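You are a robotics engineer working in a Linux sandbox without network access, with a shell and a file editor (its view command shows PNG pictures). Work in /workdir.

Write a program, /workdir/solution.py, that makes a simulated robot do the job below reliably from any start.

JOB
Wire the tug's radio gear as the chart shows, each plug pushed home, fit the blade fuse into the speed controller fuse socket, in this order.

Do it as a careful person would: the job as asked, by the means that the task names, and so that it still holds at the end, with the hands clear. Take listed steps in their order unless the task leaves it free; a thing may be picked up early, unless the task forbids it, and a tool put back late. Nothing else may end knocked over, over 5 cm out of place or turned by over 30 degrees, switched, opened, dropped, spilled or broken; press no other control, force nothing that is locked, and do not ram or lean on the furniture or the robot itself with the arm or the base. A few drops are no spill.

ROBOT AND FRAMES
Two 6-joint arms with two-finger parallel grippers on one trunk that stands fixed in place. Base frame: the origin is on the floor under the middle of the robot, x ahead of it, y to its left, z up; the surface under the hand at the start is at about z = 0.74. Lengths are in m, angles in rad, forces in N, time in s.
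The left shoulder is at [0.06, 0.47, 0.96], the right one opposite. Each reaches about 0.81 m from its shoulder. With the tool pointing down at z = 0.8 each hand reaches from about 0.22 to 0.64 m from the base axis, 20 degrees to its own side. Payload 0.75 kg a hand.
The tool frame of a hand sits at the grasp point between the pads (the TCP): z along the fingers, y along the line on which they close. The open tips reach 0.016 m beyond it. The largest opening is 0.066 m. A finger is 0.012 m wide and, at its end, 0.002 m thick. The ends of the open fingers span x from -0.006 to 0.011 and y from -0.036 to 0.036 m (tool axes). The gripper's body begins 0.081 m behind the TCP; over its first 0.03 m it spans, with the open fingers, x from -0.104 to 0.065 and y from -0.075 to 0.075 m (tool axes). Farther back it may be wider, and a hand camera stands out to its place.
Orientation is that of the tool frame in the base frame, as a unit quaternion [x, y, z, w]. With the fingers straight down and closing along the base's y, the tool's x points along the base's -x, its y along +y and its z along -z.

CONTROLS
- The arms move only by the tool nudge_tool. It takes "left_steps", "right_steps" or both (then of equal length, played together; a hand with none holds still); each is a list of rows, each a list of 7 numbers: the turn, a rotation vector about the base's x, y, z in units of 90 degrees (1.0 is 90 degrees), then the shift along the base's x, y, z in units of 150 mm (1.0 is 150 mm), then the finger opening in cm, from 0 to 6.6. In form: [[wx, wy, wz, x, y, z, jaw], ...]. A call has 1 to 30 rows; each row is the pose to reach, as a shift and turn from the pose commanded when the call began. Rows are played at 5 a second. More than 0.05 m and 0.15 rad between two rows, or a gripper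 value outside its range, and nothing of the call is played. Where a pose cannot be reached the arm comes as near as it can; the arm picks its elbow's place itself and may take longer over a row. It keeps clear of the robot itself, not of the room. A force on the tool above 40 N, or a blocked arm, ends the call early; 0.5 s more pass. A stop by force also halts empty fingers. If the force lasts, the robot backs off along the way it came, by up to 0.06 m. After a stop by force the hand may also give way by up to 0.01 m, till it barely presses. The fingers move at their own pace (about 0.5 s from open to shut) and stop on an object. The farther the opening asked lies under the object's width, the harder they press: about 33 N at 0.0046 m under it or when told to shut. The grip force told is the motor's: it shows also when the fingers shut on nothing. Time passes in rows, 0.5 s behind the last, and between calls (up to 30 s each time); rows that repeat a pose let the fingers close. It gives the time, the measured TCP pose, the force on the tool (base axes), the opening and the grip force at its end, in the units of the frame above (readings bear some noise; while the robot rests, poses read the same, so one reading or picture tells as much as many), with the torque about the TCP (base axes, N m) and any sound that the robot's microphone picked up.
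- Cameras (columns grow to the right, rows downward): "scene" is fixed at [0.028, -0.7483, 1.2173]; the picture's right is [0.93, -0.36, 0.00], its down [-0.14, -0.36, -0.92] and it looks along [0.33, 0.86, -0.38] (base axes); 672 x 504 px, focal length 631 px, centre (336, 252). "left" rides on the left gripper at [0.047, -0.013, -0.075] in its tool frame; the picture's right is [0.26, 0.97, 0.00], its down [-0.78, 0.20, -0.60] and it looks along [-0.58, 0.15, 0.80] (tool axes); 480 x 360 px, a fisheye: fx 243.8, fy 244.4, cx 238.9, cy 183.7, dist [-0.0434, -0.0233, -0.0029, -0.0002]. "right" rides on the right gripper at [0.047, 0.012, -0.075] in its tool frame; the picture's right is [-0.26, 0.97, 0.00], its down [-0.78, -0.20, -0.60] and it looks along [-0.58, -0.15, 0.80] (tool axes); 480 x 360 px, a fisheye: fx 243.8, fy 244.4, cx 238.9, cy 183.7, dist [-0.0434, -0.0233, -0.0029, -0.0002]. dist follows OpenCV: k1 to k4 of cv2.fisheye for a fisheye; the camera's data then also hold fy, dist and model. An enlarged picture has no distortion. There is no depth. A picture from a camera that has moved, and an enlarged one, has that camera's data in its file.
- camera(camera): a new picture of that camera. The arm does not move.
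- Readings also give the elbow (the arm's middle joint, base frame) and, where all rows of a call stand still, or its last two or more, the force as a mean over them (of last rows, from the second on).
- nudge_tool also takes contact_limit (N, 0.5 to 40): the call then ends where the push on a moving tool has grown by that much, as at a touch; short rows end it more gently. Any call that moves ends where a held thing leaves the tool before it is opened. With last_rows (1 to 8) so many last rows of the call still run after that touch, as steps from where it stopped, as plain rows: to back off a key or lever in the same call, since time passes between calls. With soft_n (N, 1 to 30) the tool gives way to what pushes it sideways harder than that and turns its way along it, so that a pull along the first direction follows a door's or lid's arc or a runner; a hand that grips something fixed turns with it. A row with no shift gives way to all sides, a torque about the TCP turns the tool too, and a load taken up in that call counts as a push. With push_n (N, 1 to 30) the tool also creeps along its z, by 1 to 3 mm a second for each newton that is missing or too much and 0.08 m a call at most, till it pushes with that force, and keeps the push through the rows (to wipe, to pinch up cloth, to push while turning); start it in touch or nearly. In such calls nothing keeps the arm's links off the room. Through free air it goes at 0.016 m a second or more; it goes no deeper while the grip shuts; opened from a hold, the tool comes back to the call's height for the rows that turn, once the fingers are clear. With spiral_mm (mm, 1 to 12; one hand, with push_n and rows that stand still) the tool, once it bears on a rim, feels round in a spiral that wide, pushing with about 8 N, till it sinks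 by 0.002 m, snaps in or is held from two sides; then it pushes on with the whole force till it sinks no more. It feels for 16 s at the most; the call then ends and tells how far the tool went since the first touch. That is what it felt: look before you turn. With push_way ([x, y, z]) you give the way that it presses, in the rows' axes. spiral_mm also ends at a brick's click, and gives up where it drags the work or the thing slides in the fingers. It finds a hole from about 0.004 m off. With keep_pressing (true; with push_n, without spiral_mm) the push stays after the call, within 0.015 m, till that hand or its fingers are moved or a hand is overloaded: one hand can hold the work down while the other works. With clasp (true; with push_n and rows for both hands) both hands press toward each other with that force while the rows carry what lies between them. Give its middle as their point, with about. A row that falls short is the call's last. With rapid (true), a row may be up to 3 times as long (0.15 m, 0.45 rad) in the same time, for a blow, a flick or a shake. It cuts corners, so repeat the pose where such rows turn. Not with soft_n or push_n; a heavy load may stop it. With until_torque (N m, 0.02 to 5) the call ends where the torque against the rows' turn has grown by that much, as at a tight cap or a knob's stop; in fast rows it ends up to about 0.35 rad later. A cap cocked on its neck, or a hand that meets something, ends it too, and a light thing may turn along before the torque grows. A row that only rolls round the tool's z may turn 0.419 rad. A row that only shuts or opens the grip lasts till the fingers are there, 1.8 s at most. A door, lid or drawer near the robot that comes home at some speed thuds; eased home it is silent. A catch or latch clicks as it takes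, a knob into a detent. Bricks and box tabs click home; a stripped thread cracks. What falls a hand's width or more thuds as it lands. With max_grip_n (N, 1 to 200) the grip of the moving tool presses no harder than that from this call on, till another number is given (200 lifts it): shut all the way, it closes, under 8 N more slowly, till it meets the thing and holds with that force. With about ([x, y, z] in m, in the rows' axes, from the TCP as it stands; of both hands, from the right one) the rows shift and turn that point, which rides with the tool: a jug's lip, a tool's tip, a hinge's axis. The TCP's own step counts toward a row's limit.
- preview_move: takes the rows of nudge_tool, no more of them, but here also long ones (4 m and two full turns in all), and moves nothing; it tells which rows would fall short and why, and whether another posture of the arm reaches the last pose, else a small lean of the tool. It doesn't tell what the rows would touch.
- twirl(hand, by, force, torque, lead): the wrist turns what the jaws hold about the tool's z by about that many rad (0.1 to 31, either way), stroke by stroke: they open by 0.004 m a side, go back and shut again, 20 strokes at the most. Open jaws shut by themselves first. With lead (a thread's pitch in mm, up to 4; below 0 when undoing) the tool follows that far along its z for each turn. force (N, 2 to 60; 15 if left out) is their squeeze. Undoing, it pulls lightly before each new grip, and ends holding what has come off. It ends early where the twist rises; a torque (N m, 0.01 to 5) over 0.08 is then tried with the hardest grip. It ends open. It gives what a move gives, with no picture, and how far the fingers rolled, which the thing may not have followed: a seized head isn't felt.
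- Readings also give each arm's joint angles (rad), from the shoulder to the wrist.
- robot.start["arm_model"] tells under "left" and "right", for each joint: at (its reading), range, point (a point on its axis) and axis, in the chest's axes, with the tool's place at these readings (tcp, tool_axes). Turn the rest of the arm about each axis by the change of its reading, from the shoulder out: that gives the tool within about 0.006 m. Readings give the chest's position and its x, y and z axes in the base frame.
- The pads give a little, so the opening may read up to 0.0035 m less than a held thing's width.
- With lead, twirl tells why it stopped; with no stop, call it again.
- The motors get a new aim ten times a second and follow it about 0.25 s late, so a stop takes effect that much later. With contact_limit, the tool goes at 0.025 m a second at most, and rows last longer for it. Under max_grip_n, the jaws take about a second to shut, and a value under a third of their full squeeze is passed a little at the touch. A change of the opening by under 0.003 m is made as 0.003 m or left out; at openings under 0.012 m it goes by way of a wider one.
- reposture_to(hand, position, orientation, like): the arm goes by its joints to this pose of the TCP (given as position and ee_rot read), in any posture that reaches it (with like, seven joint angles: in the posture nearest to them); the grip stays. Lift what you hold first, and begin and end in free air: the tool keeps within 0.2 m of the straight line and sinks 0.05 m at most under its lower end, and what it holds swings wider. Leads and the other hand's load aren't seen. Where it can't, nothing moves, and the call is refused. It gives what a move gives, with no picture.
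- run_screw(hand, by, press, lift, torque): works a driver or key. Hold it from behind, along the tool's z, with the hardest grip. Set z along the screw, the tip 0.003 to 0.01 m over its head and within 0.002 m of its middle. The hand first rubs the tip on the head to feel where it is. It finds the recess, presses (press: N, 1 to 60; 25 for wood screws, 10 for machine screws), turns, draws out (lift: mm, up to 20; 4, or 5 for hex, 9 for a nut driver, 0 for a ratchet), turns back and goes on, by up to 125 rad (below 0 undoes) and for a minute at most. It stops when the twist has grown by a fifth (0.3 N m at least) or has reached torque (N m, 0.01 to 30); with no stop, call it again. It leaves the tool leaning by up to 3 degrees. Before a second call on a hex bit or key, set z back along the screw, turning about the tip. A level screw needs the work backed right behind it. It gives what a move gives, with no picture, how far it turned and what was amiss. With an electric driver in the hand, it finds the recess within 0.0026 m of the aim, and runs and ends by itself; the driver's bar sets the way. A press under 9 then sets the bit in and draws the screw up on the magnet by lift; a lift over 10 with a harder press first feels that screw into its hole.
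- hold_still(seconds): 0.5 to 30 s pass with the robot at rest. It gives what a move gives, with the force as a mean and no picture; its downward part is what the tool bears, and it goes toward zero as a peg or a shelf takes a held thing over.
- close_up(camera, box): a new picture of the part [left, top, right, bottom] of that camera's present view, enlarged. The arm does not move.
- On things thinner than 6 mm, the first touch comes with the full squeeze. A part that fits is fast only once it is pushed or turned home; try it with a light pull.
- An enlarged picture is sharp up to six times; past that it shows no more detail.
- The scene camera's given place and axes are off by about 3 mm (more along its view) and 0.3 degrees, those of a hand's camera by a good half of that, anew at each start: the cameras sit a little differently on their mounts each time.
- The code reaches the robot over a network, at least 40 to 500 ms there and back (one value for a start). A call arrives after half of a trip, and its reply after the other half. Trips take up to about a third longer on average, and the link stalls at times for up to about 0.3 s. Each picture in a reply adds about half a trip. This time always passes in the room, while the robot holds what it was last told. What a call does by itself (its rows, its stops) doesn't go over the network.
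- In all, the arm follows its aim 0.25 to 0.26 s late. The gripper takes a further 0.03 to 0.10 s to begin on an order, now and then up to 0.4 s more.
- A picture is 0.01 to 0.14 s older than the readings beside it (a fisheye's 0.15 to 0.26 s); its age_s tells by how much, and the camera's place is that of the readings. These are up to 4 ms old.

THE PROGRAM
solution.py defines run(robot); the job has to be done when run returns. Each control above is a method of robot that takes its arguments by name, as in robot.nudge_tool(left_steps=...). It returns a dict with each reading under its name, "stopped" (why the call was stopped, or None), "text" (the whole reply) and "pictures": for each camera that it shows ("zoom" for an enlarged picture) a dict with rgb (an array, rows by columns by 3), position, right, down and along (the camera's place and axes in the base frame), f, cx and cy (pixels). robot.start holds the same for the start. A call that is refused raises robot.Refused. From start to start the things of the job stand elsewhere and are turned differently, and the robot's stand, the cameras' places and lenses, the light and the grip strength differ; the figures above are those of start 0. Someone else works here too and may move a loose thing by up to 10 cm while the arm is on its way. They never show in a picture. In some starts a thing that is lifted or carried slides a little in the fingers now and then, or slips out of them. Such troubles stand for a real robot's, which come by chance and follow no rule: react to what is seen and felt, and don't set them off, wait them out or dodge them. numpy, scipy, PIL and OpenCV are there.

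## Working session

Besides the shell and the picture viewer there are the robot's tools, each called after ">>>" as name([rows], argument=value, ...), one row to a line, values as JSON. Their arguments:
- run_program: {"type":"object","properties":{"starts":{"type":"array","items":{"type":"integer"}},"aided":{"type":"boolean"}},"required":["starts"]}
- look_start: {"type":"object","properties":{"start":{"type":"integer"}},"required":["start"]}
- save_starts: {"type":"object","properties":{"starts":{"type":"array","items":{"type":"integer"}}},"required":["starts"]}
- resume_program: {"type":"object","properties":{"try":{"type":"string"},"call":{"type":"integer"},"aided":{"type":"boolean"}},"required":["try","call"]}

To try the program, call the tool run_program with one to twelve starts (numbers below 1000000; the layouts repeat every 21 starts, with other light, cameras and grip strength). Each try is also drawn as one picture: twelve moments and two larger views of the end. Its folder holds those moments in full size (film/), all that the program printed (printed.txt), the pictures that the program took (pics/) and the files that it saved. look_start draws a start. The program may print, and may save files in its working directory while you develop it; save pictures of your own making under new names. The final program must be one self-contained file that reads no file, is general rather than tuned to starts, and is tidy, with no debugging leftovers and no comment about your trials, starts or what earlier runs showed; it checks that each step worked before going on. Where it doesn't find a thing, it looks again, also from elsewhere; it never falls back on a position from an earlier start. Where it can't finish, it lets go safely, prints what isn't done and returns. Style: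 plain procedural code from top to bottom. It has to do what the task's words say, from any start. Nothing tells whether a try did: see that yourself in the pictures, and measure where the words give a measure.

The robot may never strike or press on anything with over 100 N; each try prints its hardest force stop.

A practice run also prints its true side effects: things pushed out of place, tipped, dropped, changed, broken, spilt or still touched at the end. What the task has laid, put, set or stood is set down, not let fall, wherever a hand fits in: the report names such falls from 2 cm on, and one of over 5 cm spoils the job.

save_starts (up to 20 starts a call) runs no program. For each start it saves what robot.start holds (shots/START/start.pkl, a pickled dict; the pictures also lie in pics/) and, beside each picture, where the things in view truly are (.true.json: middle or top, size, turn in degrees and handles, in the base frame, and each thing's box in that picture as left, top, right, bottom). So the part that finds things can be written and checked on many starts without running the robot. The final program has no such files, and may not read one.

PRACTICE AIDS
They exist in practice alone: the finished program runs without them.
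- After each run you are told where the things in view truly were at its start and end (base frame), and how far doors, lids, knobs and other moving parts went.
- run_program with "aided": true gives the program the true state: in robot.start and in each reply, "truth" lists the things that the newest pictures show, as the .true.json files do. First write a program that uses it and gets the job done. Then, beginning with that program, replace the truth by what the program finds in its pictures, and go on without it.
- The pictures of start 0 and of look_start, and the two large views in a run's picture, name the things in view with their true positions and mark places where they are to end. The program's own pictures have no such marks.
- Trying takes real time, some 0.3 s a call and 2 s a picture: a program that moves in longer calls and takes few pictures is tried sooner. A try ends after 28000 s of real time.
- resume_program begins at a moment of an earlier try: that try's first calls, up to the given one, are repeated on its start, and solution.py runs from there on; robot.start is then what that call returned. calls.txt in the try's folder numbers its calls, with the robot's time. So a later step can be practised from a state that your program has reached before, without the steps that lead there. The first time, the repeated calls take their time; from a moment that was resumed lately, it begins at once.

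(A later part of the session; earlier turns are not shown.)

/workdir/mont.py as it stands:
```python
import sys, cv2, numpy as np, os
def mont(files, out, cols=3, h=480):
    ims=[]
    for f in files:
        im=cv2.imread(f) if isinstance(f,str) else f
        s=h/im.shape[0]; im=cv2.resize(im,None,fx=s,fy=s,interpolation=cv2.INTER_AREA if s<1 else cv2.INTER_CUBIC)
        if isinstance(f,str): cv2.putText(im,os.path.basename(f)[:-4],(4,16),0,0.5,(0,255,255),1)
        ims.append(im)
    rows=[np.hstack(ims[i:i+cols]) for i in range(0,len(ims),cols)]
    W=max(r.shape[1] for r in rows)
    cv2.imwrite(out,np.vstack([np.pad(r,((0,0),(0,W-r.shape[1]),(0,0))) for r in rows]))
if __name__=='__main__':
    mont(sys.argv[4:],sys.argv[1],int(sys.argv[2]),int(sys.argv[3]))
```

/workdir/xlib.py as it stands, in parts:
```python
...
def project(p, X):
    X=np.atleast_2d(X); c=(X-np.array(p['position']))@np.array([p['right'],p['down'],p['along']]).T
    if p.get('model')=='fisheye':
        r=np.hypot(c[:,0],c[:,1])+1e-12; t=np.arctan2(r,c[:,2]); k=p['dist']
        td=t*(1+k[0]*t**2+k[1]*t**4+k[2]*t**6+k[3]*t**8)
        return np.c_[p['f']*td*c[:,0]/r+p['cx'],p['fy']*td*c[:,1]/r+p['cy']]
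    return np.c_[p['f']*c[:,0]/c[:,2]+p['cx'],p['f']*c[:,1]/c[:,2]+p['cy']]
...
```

>>> run_program(starts=[8,3,0,10], aided=true)

```text
start 8: the program ran to its end; ended at 36 s after 31 calls; force stops 0; side effects: none; picture: runs/004_start8/film.png
truly, at the start (base frame, m): red lead middle [0.383, -0.09, 0.743]; red plug middle [0.363, 0.038, 0.747], turned -175.0 degrees; red plug middle [0.412, -0.217, 0.747], turned 7.0 degrees; yellow lead middle [0.23, -0.163, 0.743]; yellow plug middle [0.234, 0.018, 0.747], turned -8.0 degrees; yellow plug middle [0.226, -0.345, 0.747], turned -5.0 degrees; blue lead middle [0.438, -0.185, 0.743]; blue plug middle [0.434, -0.036, 0.746], turned -178.0 degrees; blue plug middle [0.44, -0.334, 0.746], turned 1.0 degrees; green lead middle [0.39, -0.026, 0.744]; green plug middle [0.403, 0.151, 0.746], turned -169.0 degrees; green plug middle [0.355, -0.202, 0.746], turned -7.0 degrees; blade fuse middle [0.263, 0.15, 0.744], turned 66.0 degrees; new propeller middle [0.455, -0.5, 0.757], turned -90.0 degrees; propeller nozzle middle [0.315, -0.51, 0.758], turned -90.0 degrees; wiring chart middle [0.731, -0.128, 0.873], turned -89.0 degrees
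truly, at the end (base frame, m): red lead middle [0.383, -0.09, 0.743]; red plug middle [0.363, 0.038, 0.747], turned -175.0 degrees; red plug middle [0.412, -0.217, 0.747], turned 7.0 degrees; yellow lead middle [0.23, -0.163, 0.743]; yellow plug middle [0.234, 0.018, 0.747], turned -8.0 degrees; yellow plug middle [0.226, -0.345, 0.747], turned -5.0 degrees; blue lead middle [0.438, -0.185, 0.743]; blue plug middle [0.434, -0.036, 0.746], turned -178.0 degrees; blue plug middle [0.44, -0.334, 0.746], turned 1.0 degrees; green lead middle [0.39, -0.026, 0.744]; green plug middle [0.403, 0.151, 0.746], turned -169.0 degrees; green plug middle [0.355, -0.202, 0.746], turned -7.0 degrees; blade fuse middle [0.263, 0.15, 0.744], turned 66.0 degrees; new propeller middle [0.455, -0.5, 0.757], turned -90.0 degrees; propeller nozzle middle [0.315, -0.51, 0.758], turned -90.0 degrees; wiring chart middle [0.731, -0.128, 0.873], turned -89.0 degrees
 t 9.4 pos [0.4169 0.0727 0.8406] err mm [-3.1  2.7  0.6] deg [ 0.   -0.11 -0.34] F [-10.4, 10.1, 0.1] op 0.066 0.1 
 t 12.3 pos [0.488  0.0706 0.8794] err mm [-2.   0.6 -0.6] deg [-0.04  0.28 -0.47] F [-7.7, 7.9, 1.2] op 0.066 0.0 
 t 15.6 pos [ 0.4334 -0.0091  0.8461] err mm [13.4 20.9  6.1] deg [-0.11 -3.55  0.  ] F [-2.0, 2.1, 1.8] op 0.066 0.1 
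 t 18.3 pos [ 0.4493 -0.0074  0.8484] err mm [-40.7  22.6 -31.6] deg [0.34 9.05 0.05] F [0.0, -0.2, 0.7] op 0.066 0.0 
 t 27.0 pos [ 0.4168 -0.1828  0.8364] err mm [-3.2 -2.8 -3.6] deg [-0.46  0.23  0.23] F [-9.6, -7.0, 2.2] op 0.066 0.0 
 t 30.0 pos [ 0.4853 -0.1825  0.8638] err mm [ -4.7  -2.5 -16.2] deg [-0.99  1.32  0.43] F [0.3, 1.1, -1.0] op 0.066 0.2 
 t 33.3 pos [ 0.419  -0.2994  0.83  ] err mm [ -1.    0.6 -10. ] deg [-0.46  1.26  0.46] F [10.9, 6.0, -6.0] op 0.066 0.1 
 t 36.2 pos [ 0.4857 -0.2995  0.8645] err mm [ -4.3   0.5 -15.5] deg [-0.84  2.01  0.22] F [1.3, 1.8, -6.1] op 0.066 0.0

start 3: the program ran to its end; ended at 42 s after 31 calls; force stops 0; side effects: none; picture: runs/004_start3/film.png
truly, at the start (base frame, m): red lead middle [0.385, 0.035, 0.743]; red plug middle [0.384, 0.166, 0.747], turned -2.0 degrees; red plug middle [0.386, -0.097, 0.747], turned -19.0 degrees; yellow lead middle [0.329, -0.068, 0.743]; yellow plug middle [0.271, 0.102, 0.747], turned 14.0 degrees; yellow plug middle [0.385, -0.239, 0.747], turned -166.0 degrees; blue lead middle [0.448, -0.123, 0.743]; blue plug middle [0.426, 0.025, 0.746], turned -171.0 degrees; blue plug middle [0.468, -0.27, 0.746], turned 8.0 degrees; green lead middle [0.338, -0.114, 0.744]; green plug middle [0.34, 0.065, 0.746], turned 7.0 degrees; green plug middle [0.344, -0.293, 0.746], turned -175.0 degrees; blade fuse middle [0.481, 0.084, 0.744], turned 2.0 degrees; propeller nozzle middle [0.315, -0.41, 0.758], turned -90.0 degrees
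truly, at the end (base frame, m): red lead middle [0.385, 0.035, 0.743]; red plug middle [0.384, 0.166, 0.747], turned -2.0 degrees; red plug middle [0.386, -0.097, 0.747], turned -19.0 degrees; yellow lead middle [0.329, -0.068, 0.743]; yellow plug middle [0.271, 0.102, 0.747], turned 14.0 degrees; yellow plug middle [0.385, -0.239, 0.747], turned -166.0 degrees; blue lead middle [0.448, -0.123, 0.743]; blue plug middle [0.426, 0.025, 0.746], turned -171.0 degrees; blue plug middle [0.468, -0.27, 0.746], turned 8.0 degrees; green lead middle [0.338, -0.114, 0.744]; green plug middle [0.34, 0.065, 0.746], turned 7.0 degrees; green plug middle [0.344, -0.293, 0.746], turned -175.0 degrees; blade fuse middle [0.481, 0.084, 0.744], turned 2.0 degrees; new propeller middle [0.455, -0.4, 0.757], turned -90.0 degrees; propeller nozzle middle [0.315, -0.41, 0.758], turned -90.0 degrees; wiring chart middle [0.763, -0.05, 0.873], turned -91.0 degrees
 t 10.9 pos [0.4144 0.1736 0.8439] err mm [-5.6  3.6  3.9] deg [0. 0. 0.] F [-8.5, 7.1, 1.7] op 0.0659 0.1 
 t 14.4 pos [0.4839 0.1718 0.8756] err mm [-6.1  1.8 -4.4] deg [ 0.41  0.86 -0.4 ] F [-5.7, 3.8, -0.6] op 0.0659 0.1 
 t 18.3 pos [0.4178 0.0733 0.8414] err mm [-2.2  3.3  1.4] deg [-0.11 -0.46 -0.34] F [-8.6, 10.3, 0.1] op 0.0659 0.1 
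 t 21.8 pos [0.4862 0.0715 0.8806] err mm [-3.8  1.5  0.6] deg [ 0.16  0.39 -0.32] F [-10.3, 11.2, -0.2] op 0.0659 0.0 
 t 30.5 pos [ 0.4163 -0.0833  0.8423] err mm [-3.7 -3.3  2.3] deg [ 0.11 -0.11  0.23] F [-11.2, -11.1, 0.3] op 0.0659 0.1 
 t 34.3 pos [ 0.4852 -0.0826  0.8778] err mm [-4.8 -2.6 -2.2] deg [0.04 0.64 0.47] F [-5.3, -5.3, 0.7] op 0.0659 0.1 
 t 38.2 pos [ 0.4151 -0.2027  0.828 ] err mm [ -4.9  -2.7 -12. ] deg [-0.34  1.38  0.23] F [10.3, 8.2, -5.0] op 0.0659 0.0 
 t 41.8 pos [ 0.482  -0.2048  0.8637] err mm [ -8.   -4.8 -16.3] deg [-0.78  2.37  0.58] F [-0.7, 0.1, -5.0] op 0.0659 0.0

start 0: the program ran to its end; ended at 39 s after 31 calls; force stops 0; side effects: none; picture: runs/004_start0/film.png
truly, at the start (base frame, m): red lead middle [0.445, 0.166, 0.743]; red plug middle [0.407, 0.292, 0.747], turned 14.0 degrees; red plug middle [0.483, 0.04, 0.747], turned -3.0 degrees; yellow lead middle [0.265, 0.017, 0.743]; yellow plug middle [0.269, 0.199, 0.747], turned -8.0 degrees; yellow plug middle [0.261, -0.164, 0.747], turned -5.0 degrees; blue lead middle [0.448, -0.134, 0.743]; blue plug middle [0.421, 0.013, 0.746], turned -169.0 degrees; blue plug middle [0.474, -0.28, 0.746], turned 10.0 degrees; green lead middle [0.304, -0.076, 0.743]; green plug middle [0.282, 0.101, 0.746], turned 7.0 degrees; green plug middle [0.327, -0.254, 0.746], turned -172.0 degrees; blade fuse middle [0.345, 0.21, 0.744], turned 31.0 degrees; propeller nozzle middle [0.315, -0.41, 0.758], turned -90.0 degrees; new propeller middle [0.455, -0.4, 0.757], turned -90.0 degrees
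truly, at the end (base frame, m): red lead middle [0.445, 0.166, 0.743]; red plug middle [0.407, 0.292, 0.747], turned 14.0 degrees; red plug middle [0.483, 0.04, 0.747], turned -3.0 degrees; yellow lead middle [0.265, 0.017, 0.743]; yellow plug middle [0.269, 0.199, 0.747], turned -8.0 degrees; yellow plug middle [0.261, -0.164, 0.747], turned -5.0 degrees; blue lead middle [0.448, -0.134, 0.743]; blue plug middle [0.421, 0.013, 0.746], turned -169.0 degrees; blue plug middle [0.474, -0.28, 0.746], turned 10.0 degrees; green lead middle [0.304, -0.076, 0.743]; green plug middle [0.282, 0.101, 0.746], turned 7.0 degrees; green plug middle [0.327, -0.254, 0.746], turned -172.0 degrees; blade fuse middle [0.345, 0.21, 0.744], turned 31.0 degrees; new propeller middle [0.455, -0.4, 0.757], turned -90.0 degrees; propeller nozzle middle [0.315, -0.41, 0.758], turned -90.0 degrees; wiring chart middle [0.754, 0.063, 0.873], turned -87.0 degrees
 t 9.9 pos [0.4132 0.1743 0.8415] err mm [-6.8  4.3  1.5] deg [ 0.23  0.23 -0.11] F [-8.1, 6.8, 0.8] op 0.0659 0.0 
 t 13.2 pos [0.483  0.1729 0.8711] err mm [-7.   2.9 -8.9] deg [ 0.52  1.32 -0.38] F [-3.0, 2.0, -1.2] op 0.0659 0.0 
 t 16.8 pos [0.4185 0.0744 0.84  ] err mm [-1.5  4.4  0. ] deg [ 0.23 -0.34  0.11] F [-10.6, 12.7, 1.1] op 0.0659 0.1 
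 t 20.1 pos [0.4843 0.0728 0.8745] err mm [-5.7  2.8 -5.5] deg [ 0.31  0.86 -0.53] F [-9.9, 9.3, -1.4] op 0.0659 0.1 
 t 28.5 pos [ 0.4168 -0.0825  0.842 ] err mm [-3.2 -2.5  2. ] deg [ 0.23 -0.11  0.  ] F [-9.0, -9.3, 0.6] op 0.0659 0.1 
 t 31.7 pos [ 0.485  -0.0805  0.8778] err mm [-5.  -0.5 -2.2] deg [0.01 0.39 0.7 ] F [-8.1, -7.5, 0.0] op 0.0659 0.2 
 t 35.4 pos [ 0.4153 -0.2022  0.8308] err mm [-4.7 -2.2 -9.2] deg [-0.8   1.15  0.23] F [9.1, 7.8, -3.8] op 0.0659 0.1 
 t 38.7 pos [ 0.4826 -0.2023  0.865 ] err mm [ -7.4  -2.3 -15. ] deg [-0.88  1.9   0.45] F [0.7, 0.7, -4.9] op 0.0659 0.1

start 10: the program ran to its end; ended at 42 s after 31 calls; force stops 0; side effects: none; picture: runs/004_start10/film.png
truly, at the start (base frame, m): red lead middle [0.37, -0.055, 0.743]; red plug middle [0.377, 0.077, 0.747], turned -5.0 degrees; red plug middle [0.364, -0.186, 0.747], turned -22.0 degrees; yellow lead middle [0.241, 0.101, 0.743]; yellow plug middle [0.222, 0.282, 0.747], turned -1.0 degrees; yellow plug middle [0.261, -0.08, 0.747], turned 2.0 degrees; blue lead middle [0.422, -0.145, 0.743]; blue plug middle [0.432, 0.004, 0.746], turned 176.0 degrees; blue plug middle [0.41, -0.293, 0.746], turned -5.0 degrees; green lead middle [0.304, -0.074, 0.743]; green plug middle [0.308, 0.105, 0.746], turned -2.0 degrees; green plug middle [0.302, -0.253, 0.746], turned 180.0 degrees; blade fuse middle [0.35, 0.18, 0.744], turned 117.0 degrees; propeller nozzle middle [0.315, -0.46, 0.758], turned -90.0 degrees; new propeller middle [0.455, -0.45, 0.757], turned -90.0 degrees
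truly, at the end (base frame, m): red lead middle [0.37, -0.055, 0.743]; red plug middle [0.377, 0.077, 0.747], turned -5.0 degrees; red plug middle [0.364, -0.186, 0.747], turned -22.0 degrees; yellow lead middle [0.241, 0.101, 0.743]; yellow plug middle [0.222, 0.282, 0.747], turned -1.0 degrees; yellow plug middle [0.261, -0.08, 0.747], turned 2.0 degrees; blue lead middle [0.422, -0.145, 0.743]; blue plug middle [0.432, 0.004, 0.746], turned 176.0 degrees; blue plug middle [0.41, -0.293, 0.746], turned -5.0 degrees; green lead middle [0.304, -0.074, 0.743]; green plug middle [0.308, 0.105, 0.746], turned -2.0 degrees; green plug middle [0.302, -0.253, 0.746], turned 180.0 degrees; blade fuse middle [0.35, 0.18, 0.744], turned 117.0 degrees; new propeller middle [0.455, -0.45, 0.757], turned -90.0 degrees; propeller nozzle middle [0.315, -0.46, 0.758], turned -90.0 degrees; wiring chart middle [0.743, 0.008, 0.873], turned -93.0 degrees
 t 11.0 pos [0.4161 0.1216 0.8421] err mm [-3.9  1.6  2.1] deg [-0.34 -0.11  0.  ] F [-10.2, 9.9, 1.4] op 0.066 0.0 
 t 14.6 pos [0.4847 0.1233 0.8738] err mm [-5.3  3.3 -6.2] deg [ 0.54  0.86 -0.5 ] F [-6.8, 6.1, -0.3] op 0.066 0.1 
 t 18.6 pos [0.4204 0.0236 0.8396] err mm [ 0.4  3.6 -0.4] deg [-0.11 -0.34 -0.11] F [-12.7, 17.6, -0.6] op 0.066 0.0 
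 t 22.1 pos [0.4874 0.0213 0.8791] err mm [-2.6  1.3 -0.9] deg [-0.08  0.28 -0.24] F [-12.7, 14.8, -0.7] op 0.066 0.0 
 t 30.9 pos [ 0.4172 -0.1321  0.8409] err mm [-2.8 -2.1  0.9] deg [0.46 0.   0.11] F [-10.8, -8.0, 0.1] op 0.066 0.0 
 t 34.5 pos [ 0.485  -0.1328  0.8719] err mm [-5.  -2.8 -8.1] deg [-0.54  0.98  0.5 ] F [-6.1, -5.3, -1.1] op 0.066 0.1 
 t 38.4 pos [ 0.4162 -0.2523  0.8332] err mm [-3.8 -2.3 -6.8] deg [-0.34  0.92  0.11] F [10.5, 7.0, -3.5] op 0.066 0.2 
 t 42.0 pos [ 0.4829 -0.253   0.8669] err mm [ -7.1  -3.  -13.1] deg [-0.65  2.01  0.48] F [-0.9, -0.4, -4.2] op 0.066 0.0
```

```bash
cd /workdir && ls runs/004_start8/pics | grep png | tr '\n' ' '; python3 mont.py tmp/a.png 4 380 runs/004_start{8,3,0,10}/pics/00[3456]_zoom.png;  python3 mont.py tmp/b.png 4 440 $(ls runs/004_start3/pics/*_zoom.png | tail -8)
```

```text
000_left.png 000_right.png 000_scene.png 003_zoom.png 004_zoom.png 005_zoom.png 006_zoom.png 010_zoom.png 013_zoom.png 017_zoom.png 020_zoom.png 025_zoom.png 029_zoom.png 032_zoom.png 036_zoom.png 
```

View /workdir/tmp/a.png

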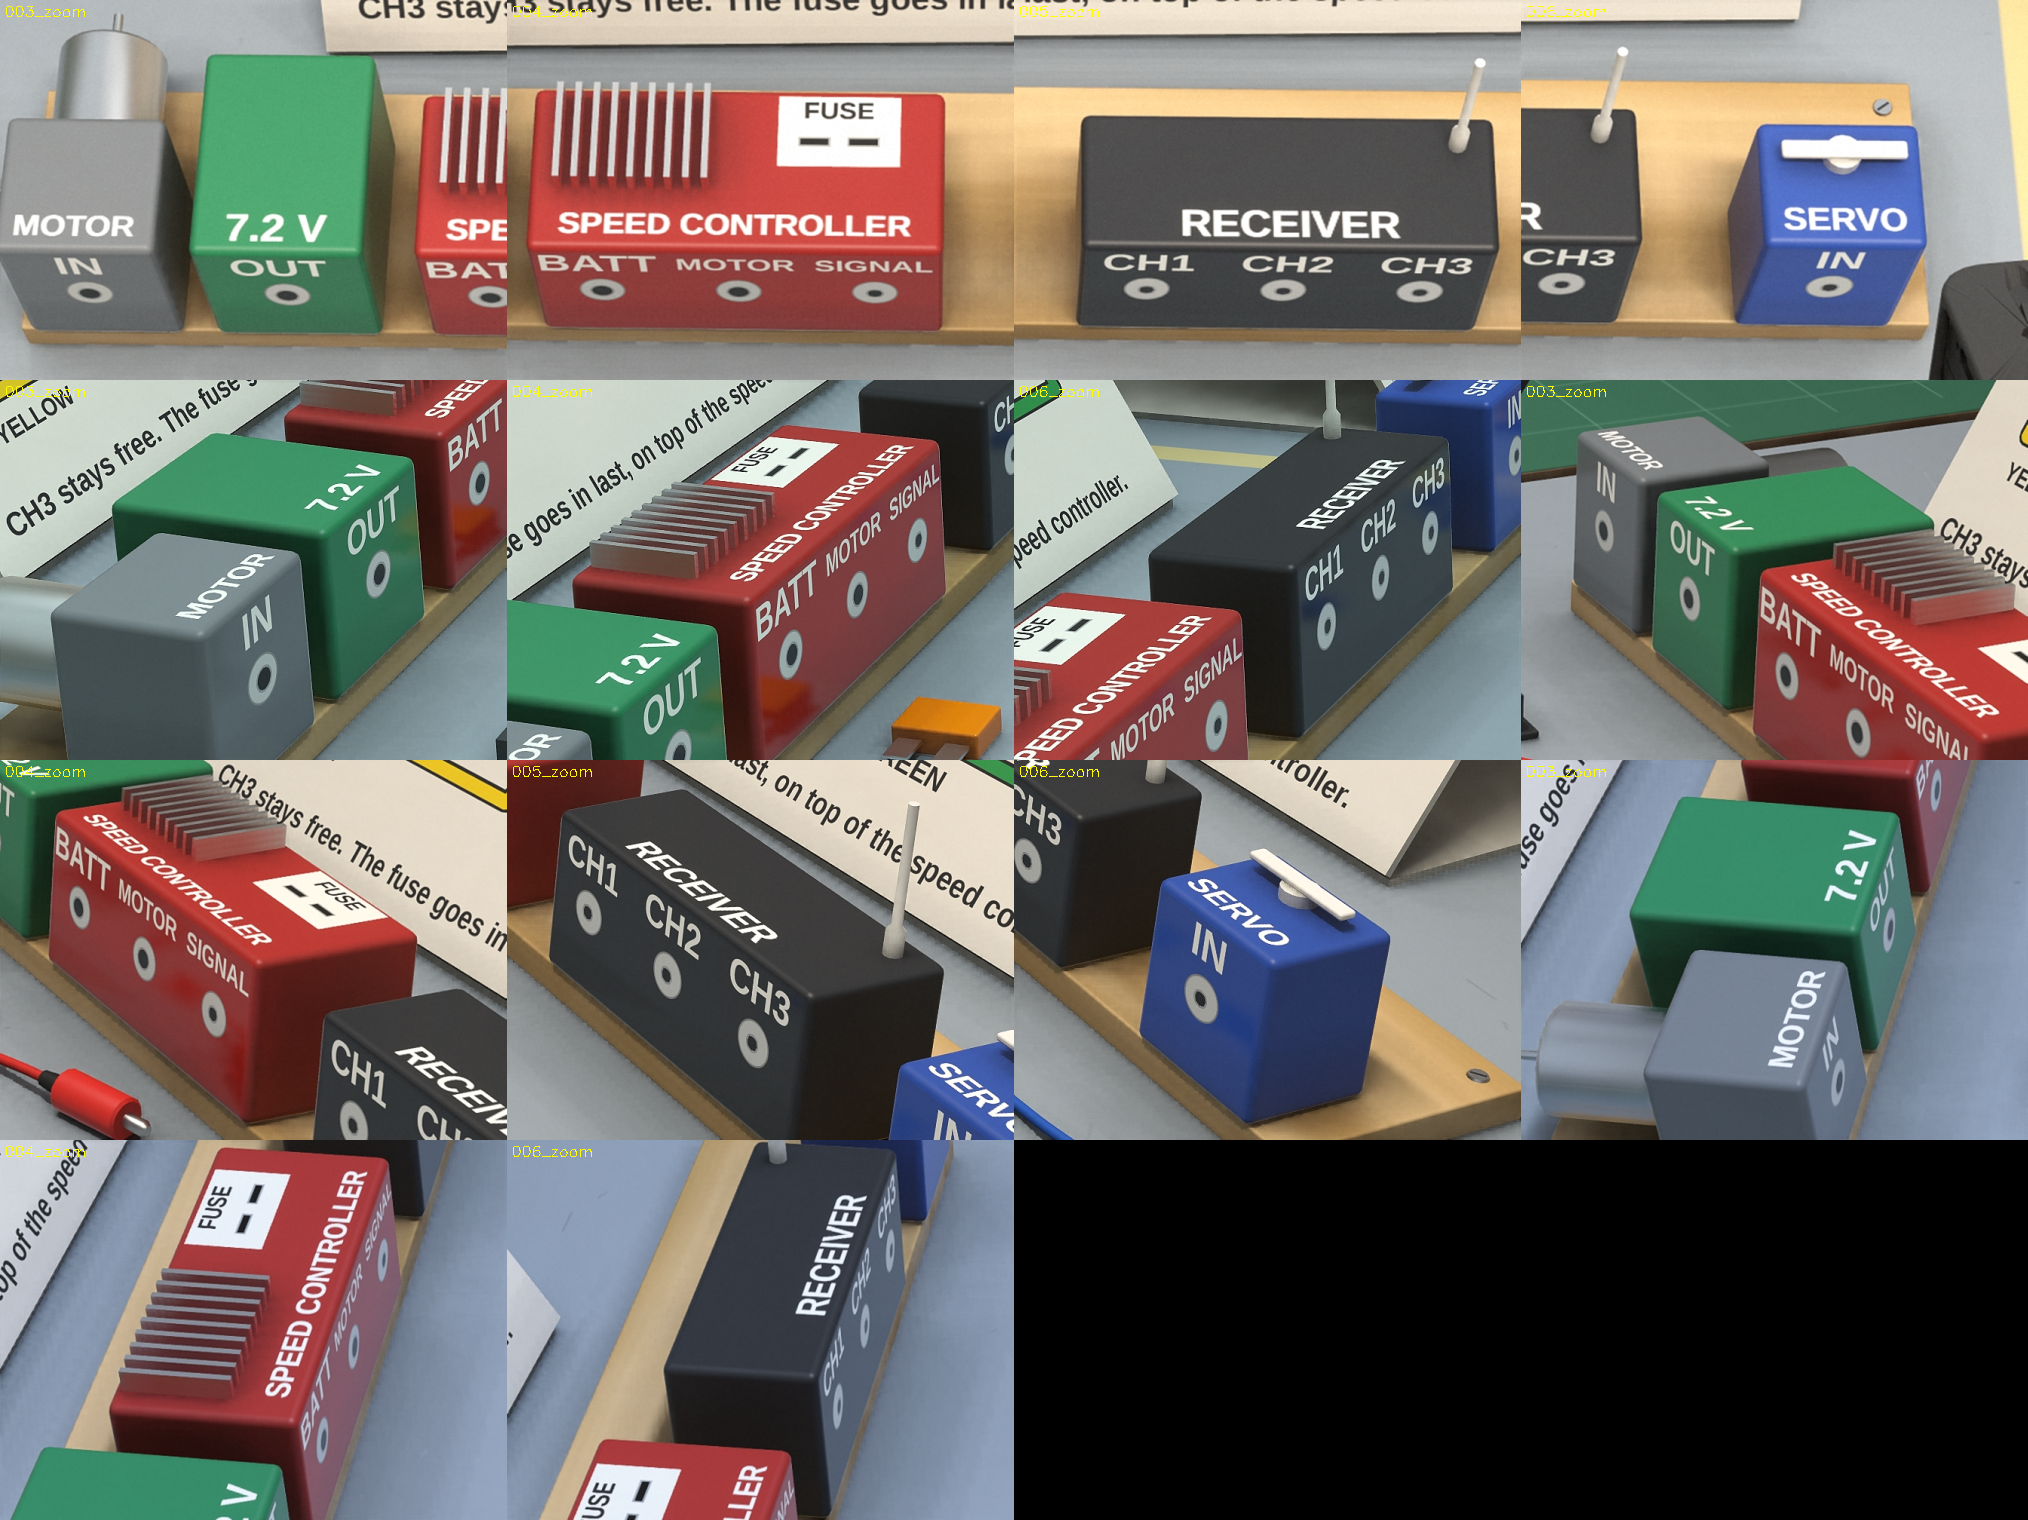

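View /workdir/tmp/b.png

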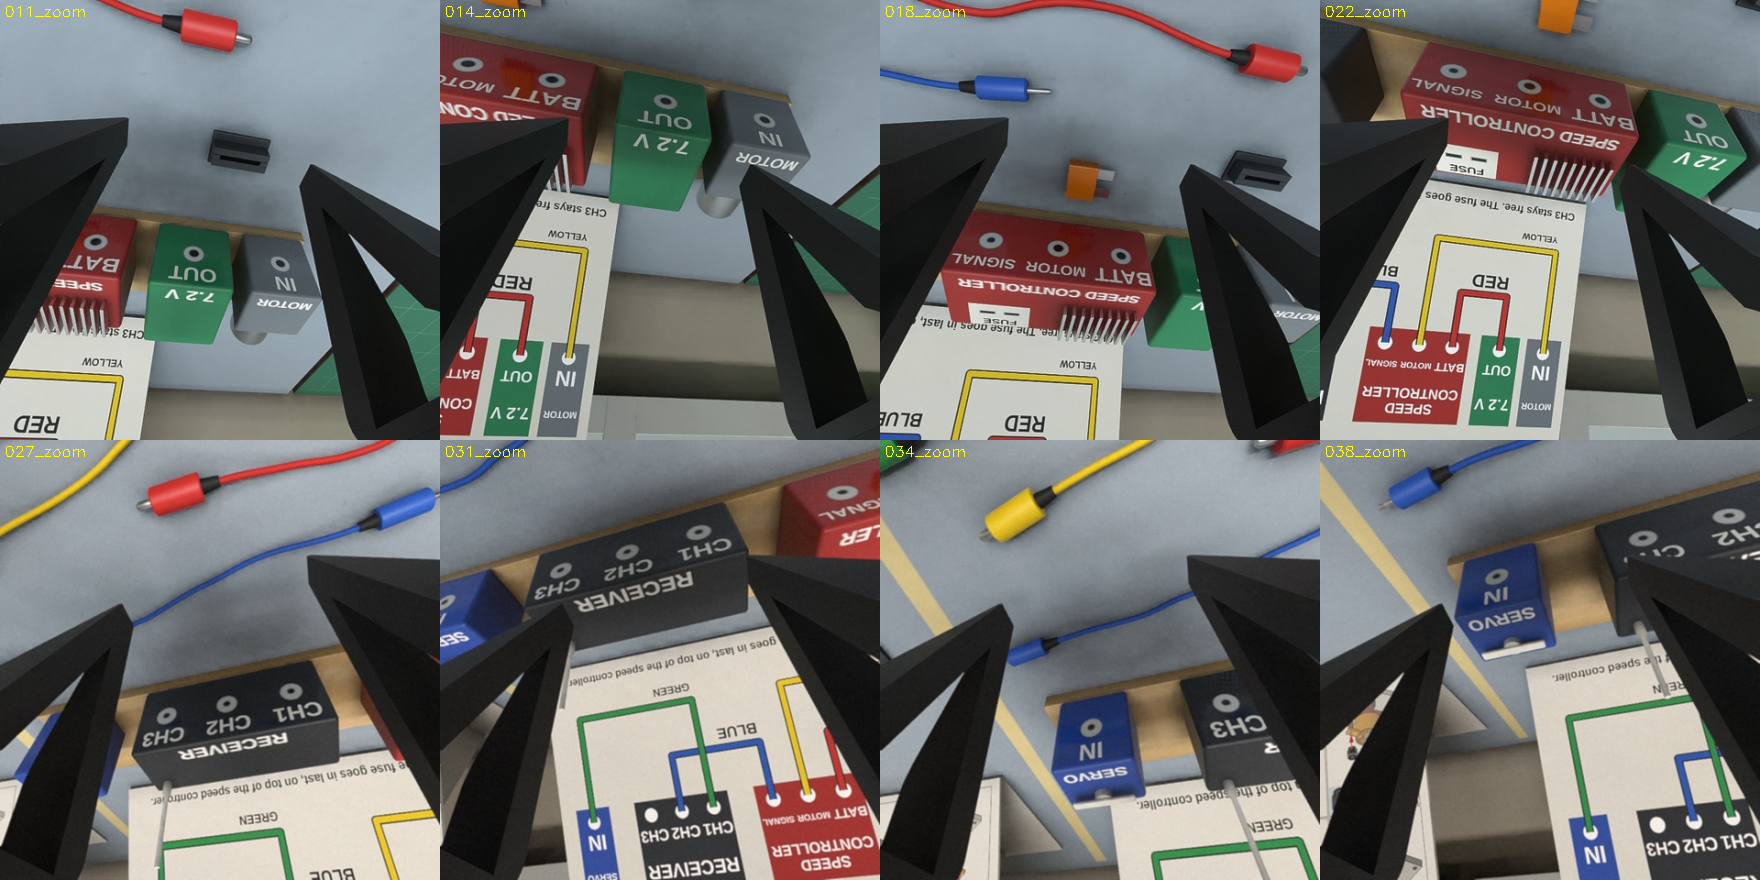

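```bash
cd /workdir && cat > geo1.py <<'EOF'
import pickle, numpy as np, cv2
from xlib import project
from scipy.optimize import least_squares
from scipy.spatial.transform import Rotation as Rot
def rings(rgb):
    g=cv2.GaussianBlur(rgb.min(2).astype(np.float32),(0,0),0.7)
    up=cv2.resize(g,None,fx=3,fy=3,interpolation=cv2.INTER_CUBIC)
    out=[]
    for th in range(40,220,8):
        cs,hi=cv2.findContours((up>th).astype(np.uint8),cv2.RETR_CCOMP,cv2.CHAIN_APPROX_NONE)
        if hi is None: continue
        for c,h in zip(cs,hi[0]):
            if h[3]>=0 and len(c)>20:
                o=cs[h[3]]
                if len(o)>1200: continue
                e1=cv2.fitEllipse(c); e2=cv2.fitEllipse(o)
                a1=np.pi/4*e1[1][0]*e1[1][1]; a2=np.pi/4*e2[1][0]*e2[1][1]
                if abs(cv2.contourArea(o)/a2-1)<0.012 and abs(cv2.contourArea(c)/a1-1)<0.03 and 0.07<a1/a2<0.33 and np.hypot(*np.subtract(e1[0],e2[0]))<0.05*e2[1][1]:
                    out.append([(e1[0][0]-1)/3,(e1[0][1]-1)/3,e2[1][1]/3,np.sqrt(a1/a2)])
    out=np.array(out); res=[]
    while len(out):
        m=np.hypot(*(out[:,:2]-out[0,:2]).T)<3
        if m.sum()>=2: res.append(np.median(out[m],0))
        out=out[~m]
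    return res
if __name__=='__main__':
  for s in (8,3,0,10):
    L=pickle.load(open(f'runs/004_start{s}/log.pkl','rb')); yo=L[0]['yo']
    for e in L:
        if e['name']=='zoom' and e['cam']=='scene':
            p=e['pictures']['zoom']
            for u,v,d,q in rings(p['rgb']):
                ray=np.array(p['along'])+(u-p['cx'])/p['f']*np.array(p['right'])+(v-p['cy'])/p['f']*np.array(p['down'])
                t=(0.525-p['position'][0])/ray[0]; X=p['position']+t*ray
                print(s,'y %.4f z %.4f d %.4f q %.2f'%(X[1]-yo,X[2],d*t/p['f'],q))
EOF
python3 geo1.py | sort -k3 -g | awk '{printf "%s | ", $0; if (NR%3==0) print ""}'
```

```text
3 y -0.2761 z 0.7706 d 0.0149 q 0.37 | 3 y -0.2646 z 0.8087 d 0.0086 q 0.53 | 10 y -0.2514 z 0.8148 d 0.0086 q 0.52 | 
8 y -0.2512 z 0.8103 d 0.0088 q 0.51 | 0 y -0.2471 z 0.8110 d 0.0093 q 0.52 | 8 y -0.2407 z 0.7639 d 0.0153 q 0.35 | 
0 y -0.2219 z 0.7741 d 0.0155 q 0.33 | 10 y -0.1908 z 0.7578 d 0.0149 q 0.39 | 10 y -0.1907 z 0.7579 d 0.0148 q 0.39 | 
3 y -0.1848 z 0.7708 d 0.0151 q 0.35 | 3 y -0.1847 z 0.7707 d 0.0151 q 0.35 | 8 y -0.1525 z 0.7628 d 0.0150 q 0.36 | 
8 y -0.1525 z 0.7630 d 0.0150 q 0.36 | 10 y -0.1442 z 0.7575 d 0.0150 q 0.37 | 3 y -0.1375 z 0.7708 d 0.0152 q 0.35 | 
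3 y -0.1375 z 0.7709 d 0.0152 q 0.35 | 0 y -0.1330 z 0.7741 d 0.0153 q 0.33 | 0 y -0.1329 z 0.7741 d 0.0153 q 0.33 | 
8 y -0.1068 z 0.7625 d 0.0148 q 0.35 | 10 y -0.0977 z 0.7570 d 0.0148 q 0.39 | 3 y -0.0903 z 0.7709 d 0.0151 q 0.35 | 
0 y -0.0869 z 0.7741 d 0.0153 q 0.33 | 8 y -0.0611 z 0.7619 d 0.0147 q 0.36 | 0 y -0.0409 z 0.7740 d 0.0151 q 0.34 | 
10 y -0.0136 z 0.7564 d 0.0151 q 0.38 | 3 y -0.0056 z 0.7710 d 0.0154 q 0.35 | 3 y -0.0055 z 0.7711 d 0.0154 q 0.35 | 
8 y 0.0213 z 0.7608 d 0.0148 q 0.35 | 10 y 0.0330 z 0.7560 d 0.0156 q 0.46 | 3 y 0.0344 z 0.7901 d 0.0082 q 0.55 | 
3 y 0.0345 z 0.7901 d 0.0082 q 0.56 | 3 y 0.0351 z 0.8092 d 0.0082 q 0.56 | 10 y 0.0393 z 0.8125 d 0.0080 q 0.55 | 
8 y 0.0412 z 0.8069 d 0.0081 q 0.54 | 3 y 0.0415 z 0.7712 d 0.0157 q 0.46 | 0 y 0.0421 z 0.7740 d 0.0148 q 0.34 | 
3 y 0.0494 z 0.7901 d 0.0083 q 0.54 | 3 y 0.0495 z 0.7901 d 0.0083 q 0.55 | 8 y 0.0594 z 0.7793 d 0.0079 q 0.52 | 
3 y 0.0660 z 0.8092 d 0.0082 q 0.55 | 3 y 0.0661 z 0.8093 d 0.0082 q 0.56 | 8 y 0.0671 z 0.7603 d 0.0151 q 0.45 | 
10 y 0.0695 z 0.8122 d 0.0081 q 0.54 | 8 y 0.0716 z 0.8065 d 0.0082 q 0.53 | 8 y 0.0740 z 0.7791 d 0.0079 q 0.52 | 
10 y 0.0796 z 0.7554 d 0.0156 q 0.46 | 10 y 0.0796 z 0.7554 d 0.0156 q 0.46 | 0 y 0.0798 z 0.7924 d 0.0081 q 0.53 | 
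0 y 0.0798 z 0.7926 d 0.0080 q 0.55 | 0 y 0.0882 z 0.7739 d 0.0151 q 0.46 | 0 y 0.0882 z 0.7740 d 0.0150 q 0.46 | 
3 y 0.0884 z 0.7712 d 0.0158 q 0.46 | 3 y 0.0884 z 0.7712 d 0.0158 q 0.46 | 0 y 0.0945 z 0.7925 d 0.0080 q 0.55 | 
0 y 0.0946 z 0.7926 d 0.0080 q 0.56 | 8 y 0.1129 z 0.7596 d 0.0151 q 0.45 | 0 y 0.1344 z 0.7738 d 0.0150 q 0.47 | 
0 y 0.1345 z 0.7739 d 0.0149 q 0.47 | 10 y 0.1493 z 0.7547 d 0.0155 q 0.46 | 3 y 0.1583 z 0.7713 d 0.0157 q 0.47 | 
10 y 0.1613 z 0.7748 d 0.0115 q 0.54 | 3 y 0.1698 z 0.7904 d 0.0119 q 0.55 | 8 y 0.1814 z 0.7584 d 0.0153 q 0.46 | 
8 y 0.1917 z 0.7774 d 0.0116 q 0.53 | 0 y 0.2032 z 0.7738 d 0.0150 q 0.47 | 0 y 0.2129 z 0.7925 d 0.0114 q 0.54 | 
10 y 0.2169 z 0.7541 d 0.0155 q 0.49 | 3 y 0.2261 z 0.7714 d 0.0156 q 0.49 | 3 y 0.2323 z 0.8094 d 0.0085 q 0.54 | 
10 y 0.2324 z 0.8106 d 0.0082 q 0.53 | 8 y 0.2356 z 0.8041 d 0.0082 q 0.54 | 10 y 0.2468 z 0.8104 d 0.0083 q 0.54 | 
3 y 0.2470 z 0.8095 d 0.0085 q 0.54 | 8 y 0.2478 z 0.7575 d 0.0153 q 0.49 | 8 y 0.2501 z 0.8040 d 0.0083 q 0.51 | 
0 y 0.2699 z 0.7738 d 0.0149 q 0.49 | 
```

```bash
cd /workdir && cat > geo2.py <<'EOF'
from geo1 import *
Y0=np.array([0.2699,0.2032,0.1344,0.0882,0.0421,-0.0409,-0.0869,-0.133,-0.2219])
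obs=[];S=(8,3,0,10);yos={}
for si,s in enumerate(S):
    L=pickle.load(open(f'runs/004_start{s}/log.pkl','rb')); yo=L[0]['yo']; yos[s]=yo
    print(s,yo,set((tuple(t['centre']),t['yaw']) for e in L for t in e.get('truth',[]) if 'socket' in t['name']))
    c=[]
    for e in L:
        if e['name']=='zoom' and e['cam']=='scene':
            p=e['pictures']['zoom']
            for u,v,d,q in rings(p['rgb']):
                ray=np.array(p['along'])+(u-p['cx'])/p['f']*np.array(p['right'])+(v-p['cy'])/p['f']*np.array(p['down'])
                t=(0.525-p['position'][0])/ray[0]; X=p['position']+t*ray
                if d*t/p['f']>0.014: c.append((X[1],p,u,v,d,q))
    top=max(a[0] for a in c)
    for y,p,u,v,d,q in c:
        k=np.argmin(abs(Y0-Y0[0]-(y-top)))
        obs.append((si,k,p,u,v,d,q))
def res(x):
    ys=np.r_[x[:2],0,x[2:8]]; z=x[8]; r=[]
    for si,k,p,u,v,d,q in obs:
        a=x[9+9*si:18+9*si]
        X=np.array([a[0]-np.sin(a[2])*ys[k],a[1]+np.cos(a[2])*ys[k],z])
        X=Rot.from_rotvec(a[6:9]).apply(X-p['position']-a[3:6])+p['position']
        r+=list((project(p,X)[0]-[u,v])/0.2)
    for si in range(4):
        a=x[9+9*si:18+9*si]; r+=list(a[3:6]/0.003)+list(a[6:9]/0.003)
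    return np.array(r)
y=Y0-Y0[2]
x0=np.r_[y[:2],y[3:],0.775,np.concatenate([[0.525,Y0[2]+yos[s],0,0,0,0,0,0,0] for s in S])]
o=least_squares(res,x0,x_scale=0.001); x=o.x
print(o.cost,len(o.fun),x[:9].round(5)); print(x[9:].reshape(4,9).round(4))
print(np.sqrt(np.diag(np.linalg.inv(o.jac.T@o.jac)))[:9].round(5))
EOF
python3 geo2.py
```

```text
8 -0.10000000000000003 {((0.555, -0.065, 0.802), 90.0)}
3 0.0 {((0.555, 0.035, 0.802), 90.0)}
0 0.0 {((0.555, 0.035, 0.802), 90.0)}
10 -0.050000000000000044 {((0.555, -0.015, 0.802), 90.0)}
20.14304779348754 114 [ 0.13092  0.06645 -0.04464 -0.08926 -0.16962 -0.21427 -0.25891 -0.34522
  0.78638]
[[ 5.119e-01  1.200e-02  5.800e-03 -0.000e+00  0.000e+00  9.000e-04
  -2.300e-03  5.000e-04 -0.000e+00]
 [ 5.086e-01  1.190e-01 -3.500e-03  0.000e+00  0.000e+00  2.000e-04
  -1.800e-03  1.000e-04  0.000e+00]
 [ 5.113e-01  1.088e-01  2.800e-03 -0.000e+00 -0.000e+00  1.300e-03
   1.700e-03  6.000e-04  0.000e+00]
 [ 5.128e-01  6.620e-02  2.600e-03  0.000e+00 -0.000e+00 -2.500e-03
  -1.500e-03 -5.000e-04  0.000e+00]]
[0.00095 0.00049 0.00033 0.00065 0.00123 0.00155 0.00188 0.0025  0.00458]
```

```bash
cd /workdir && cat > geo3.py <<'EOF'
from geo1 import *
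exec(open('geo2.py').read().split('def res')[0].replace("print(s,yo","(s,yo"))
slots=[]; pics={}
for si,s in enumerate(S):
    L=pickle.load(open(f'runs/004_start{s}/log.pkl','rb'))
    pics[s]=[e['pictures']['zoom'] for e in L if e['name']=='zoom' and e['cam']=='scene']
    p=pics[s][1]
    g=p['rgb'].min(2); 
    n,lab,stt,cen=cv2.connectedComponentsWithStats((p['rgb'].max(2)<110).astype(np.uint8))
    ok=[]
    for i in range(1,n):
        m=(lab==i).astype(np.uint8)
        if 40<stt[i,4]<800:
            ring=cv2.dilate(m,np.ones((13,13)))-cv2.dilate(m,np.ones((9,9)))
            if (g[ring>0]>150).mean()>0.95 and stt[i,4]/cv2.contourArea(cv2.convexHull(cv2.findNonZero(m)))>0.95 and np.hypot(*(cen[i]-project(p,[0.555,0.035+yos[s],0.81])[0]))<50: ok.append(cen[i])
    print(s,np.round(ok,1))
    if len(ok)==2: slots.append((si,p,ok))
def fix(p,a,X): return project(p,Rot.from_rotvec(a[3:6]).apply(X-p['position']-a[:3])+p['position'])[0]
def res(x):
    r=[]
    for si,k,p,u,v,d,q in obs:
        r+=list((fix(p,x[12+6*si:18+6*si],np.array([x[9],x[k]+yos[S[si]],x[10]]))-[u,v])/0.2)
    for si,p,ok in slots:
        pr=[fix(p,x[12+6*si:18+6*si],np.array([0.555,0.035+yos[S[si]]+sg*x[11],0.81])) for sg in(1,-1)]
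        e=min([np.r_[pr[0]-ok[0],pr[1]-ok[1]],np.r_[pr[0]-ok[1],pr[1]-ok[0]]],key=np.linalg.norm)
        r+=list(e/0.3)
    return np.r_[r,x[12:]/0.003]
o=least_squares(res,np.r_[Y0-0.018,0.515,0.782,0.008,np.zeros(24)],x_scale=0.001); x=o.x
print(o.cost,len(o.fun),x[:12].round(5)); print(x[12:].reshape(4,6).round(4))
print(np.sqrt(np.diag(np.linalg.inv(o.jac.T@o.jac)))[:12].round(5))
out={}
for si,s in enumerate(S):
    a=x[12+6*si:18+6*si]; Rm=Rot.from_rotvec(a[3:]).as_matrix()
    out[s]=[dict(p,position=p['position']+a[:3]-[0,yos[s],0],right=p['right']@Rm,down=p['down']@Rm,along=p['along']@Rm) for p in pics[s]]
pickle.dump(out,open('tmp/scenefix.pkl','wb'))
EOF
python3 geo3.py
```

```text
8 [[407.5 187.4]
 [472.4 188. ]]
3 [[385.9  97. ]
 [355.5 119.9]]
0 [[391.4 173.6]
 [427.  198.4]]
10 [[338.8  71. ]
 [322.8 111. ]]
26.032396927522203 130 [ 0.24472  0.17979  0.11288  0.06793  0.02301 -0.05788 -0.10282 -0.14775
 -0.2346   0.51457  0.78169  0.00801]
[[-0.0011  0.0018  0.0027 -0.0033  0.0003  0.0052]
 [ 0.0005 -0.0028 -0.002  -0.002   0.0011 -0.0038]
 [-0.0004 -0.0001  0.0002  0.0013 -0.0023  0.0024]
 [ 0.001   0.0015 -0.0023 -0.0021  0.0007  0.0024]]
[3.3e-04 2.3e-04 1.3e-04 8.0e-05 6.0e-05 1.6e-04 2.2e-04 2.9e-04 4.2e-04
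 8.0e-05 8.0e-05 4.0e-05]
```

```bash
cd /workdir && cat > geo4.py <<'EOF'
import pickle,numpy as np,cv2
from xlib import project
F=pickle.load(open('tmp/scenefix.pkl','rb'))
def rect(ps,fn,us,vs):
    U,V=np.meshgrid(us,vs); X=fn(U.ravel(),V.ravel()); out=np.zeros(U.shape+(3,),np.uint8); best=np.full(U.shape,-1e9)
    for p in ps:
        uv=project(p,X).astype(np.float32).reshape(U.shape+(2,))
        im=cv2.remap(p['rgb'],uv[...,0],uv[...,1],cv2.INTER_CUBIC); h,w=p['rgb'].shape[:2]
        m=np.minimum(np.minimum(uv[...,0],w-uv[...,0]),np.minimum(uv[...,1],h-uv[...,1]))
        k=(m>best)&(m>0); out[k]=im[k]; best=np.maximum(best,m)
    return out
if __name__=='__main__':
  ys=np.arange(0.29,-0.285,-0.0003); rows=[]
  def grid(im,vs):
    im=im.copy()
    for y in np.arange(-0.28,0.29,0.01):
        i=int(round((0.29-y)/0.0003)); cv2.line(im,(i,0),(i,8),(255,255,0),1)
        if round(y*100)%2==0: cv2.putText(im,'%d'%round(y*1000),(i-12,20),0,0.35,(255,255,0),1)
    for v in np.arange(0.4,0.9,0.01):
        if vs.min()<v<vs.max():
            j=int(np.argmin(abs(vs-v)))
            for i in range(0,im.shape[1],6): im[j,i]=(255,255,0)
            cv2.putText(im,'%d'%round(v*1000),(0,j),0,0.35,(255,255,0),1)
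    return im
  zs=np.arange(0.822,0.735,-0.0003); xs=np.arange(0.60,0.505,-0.0003)
  for s in (8,0,3): rows.append(grid(rect(F[s],lambda u,v:np.c_[0*u+0.5147,u,v],ys,zs),zs))
  for s in (8,10): rows.append(grid(rect(F[s],lambda u,v:np.c_[v,u,0*u+0.81],ys,xs),xs))
  cv2.imwrite('tmp/a.png',np.vstack(rows)[...,::-1])
EOF
python3 geo4.py
```

```text
(no output)
```

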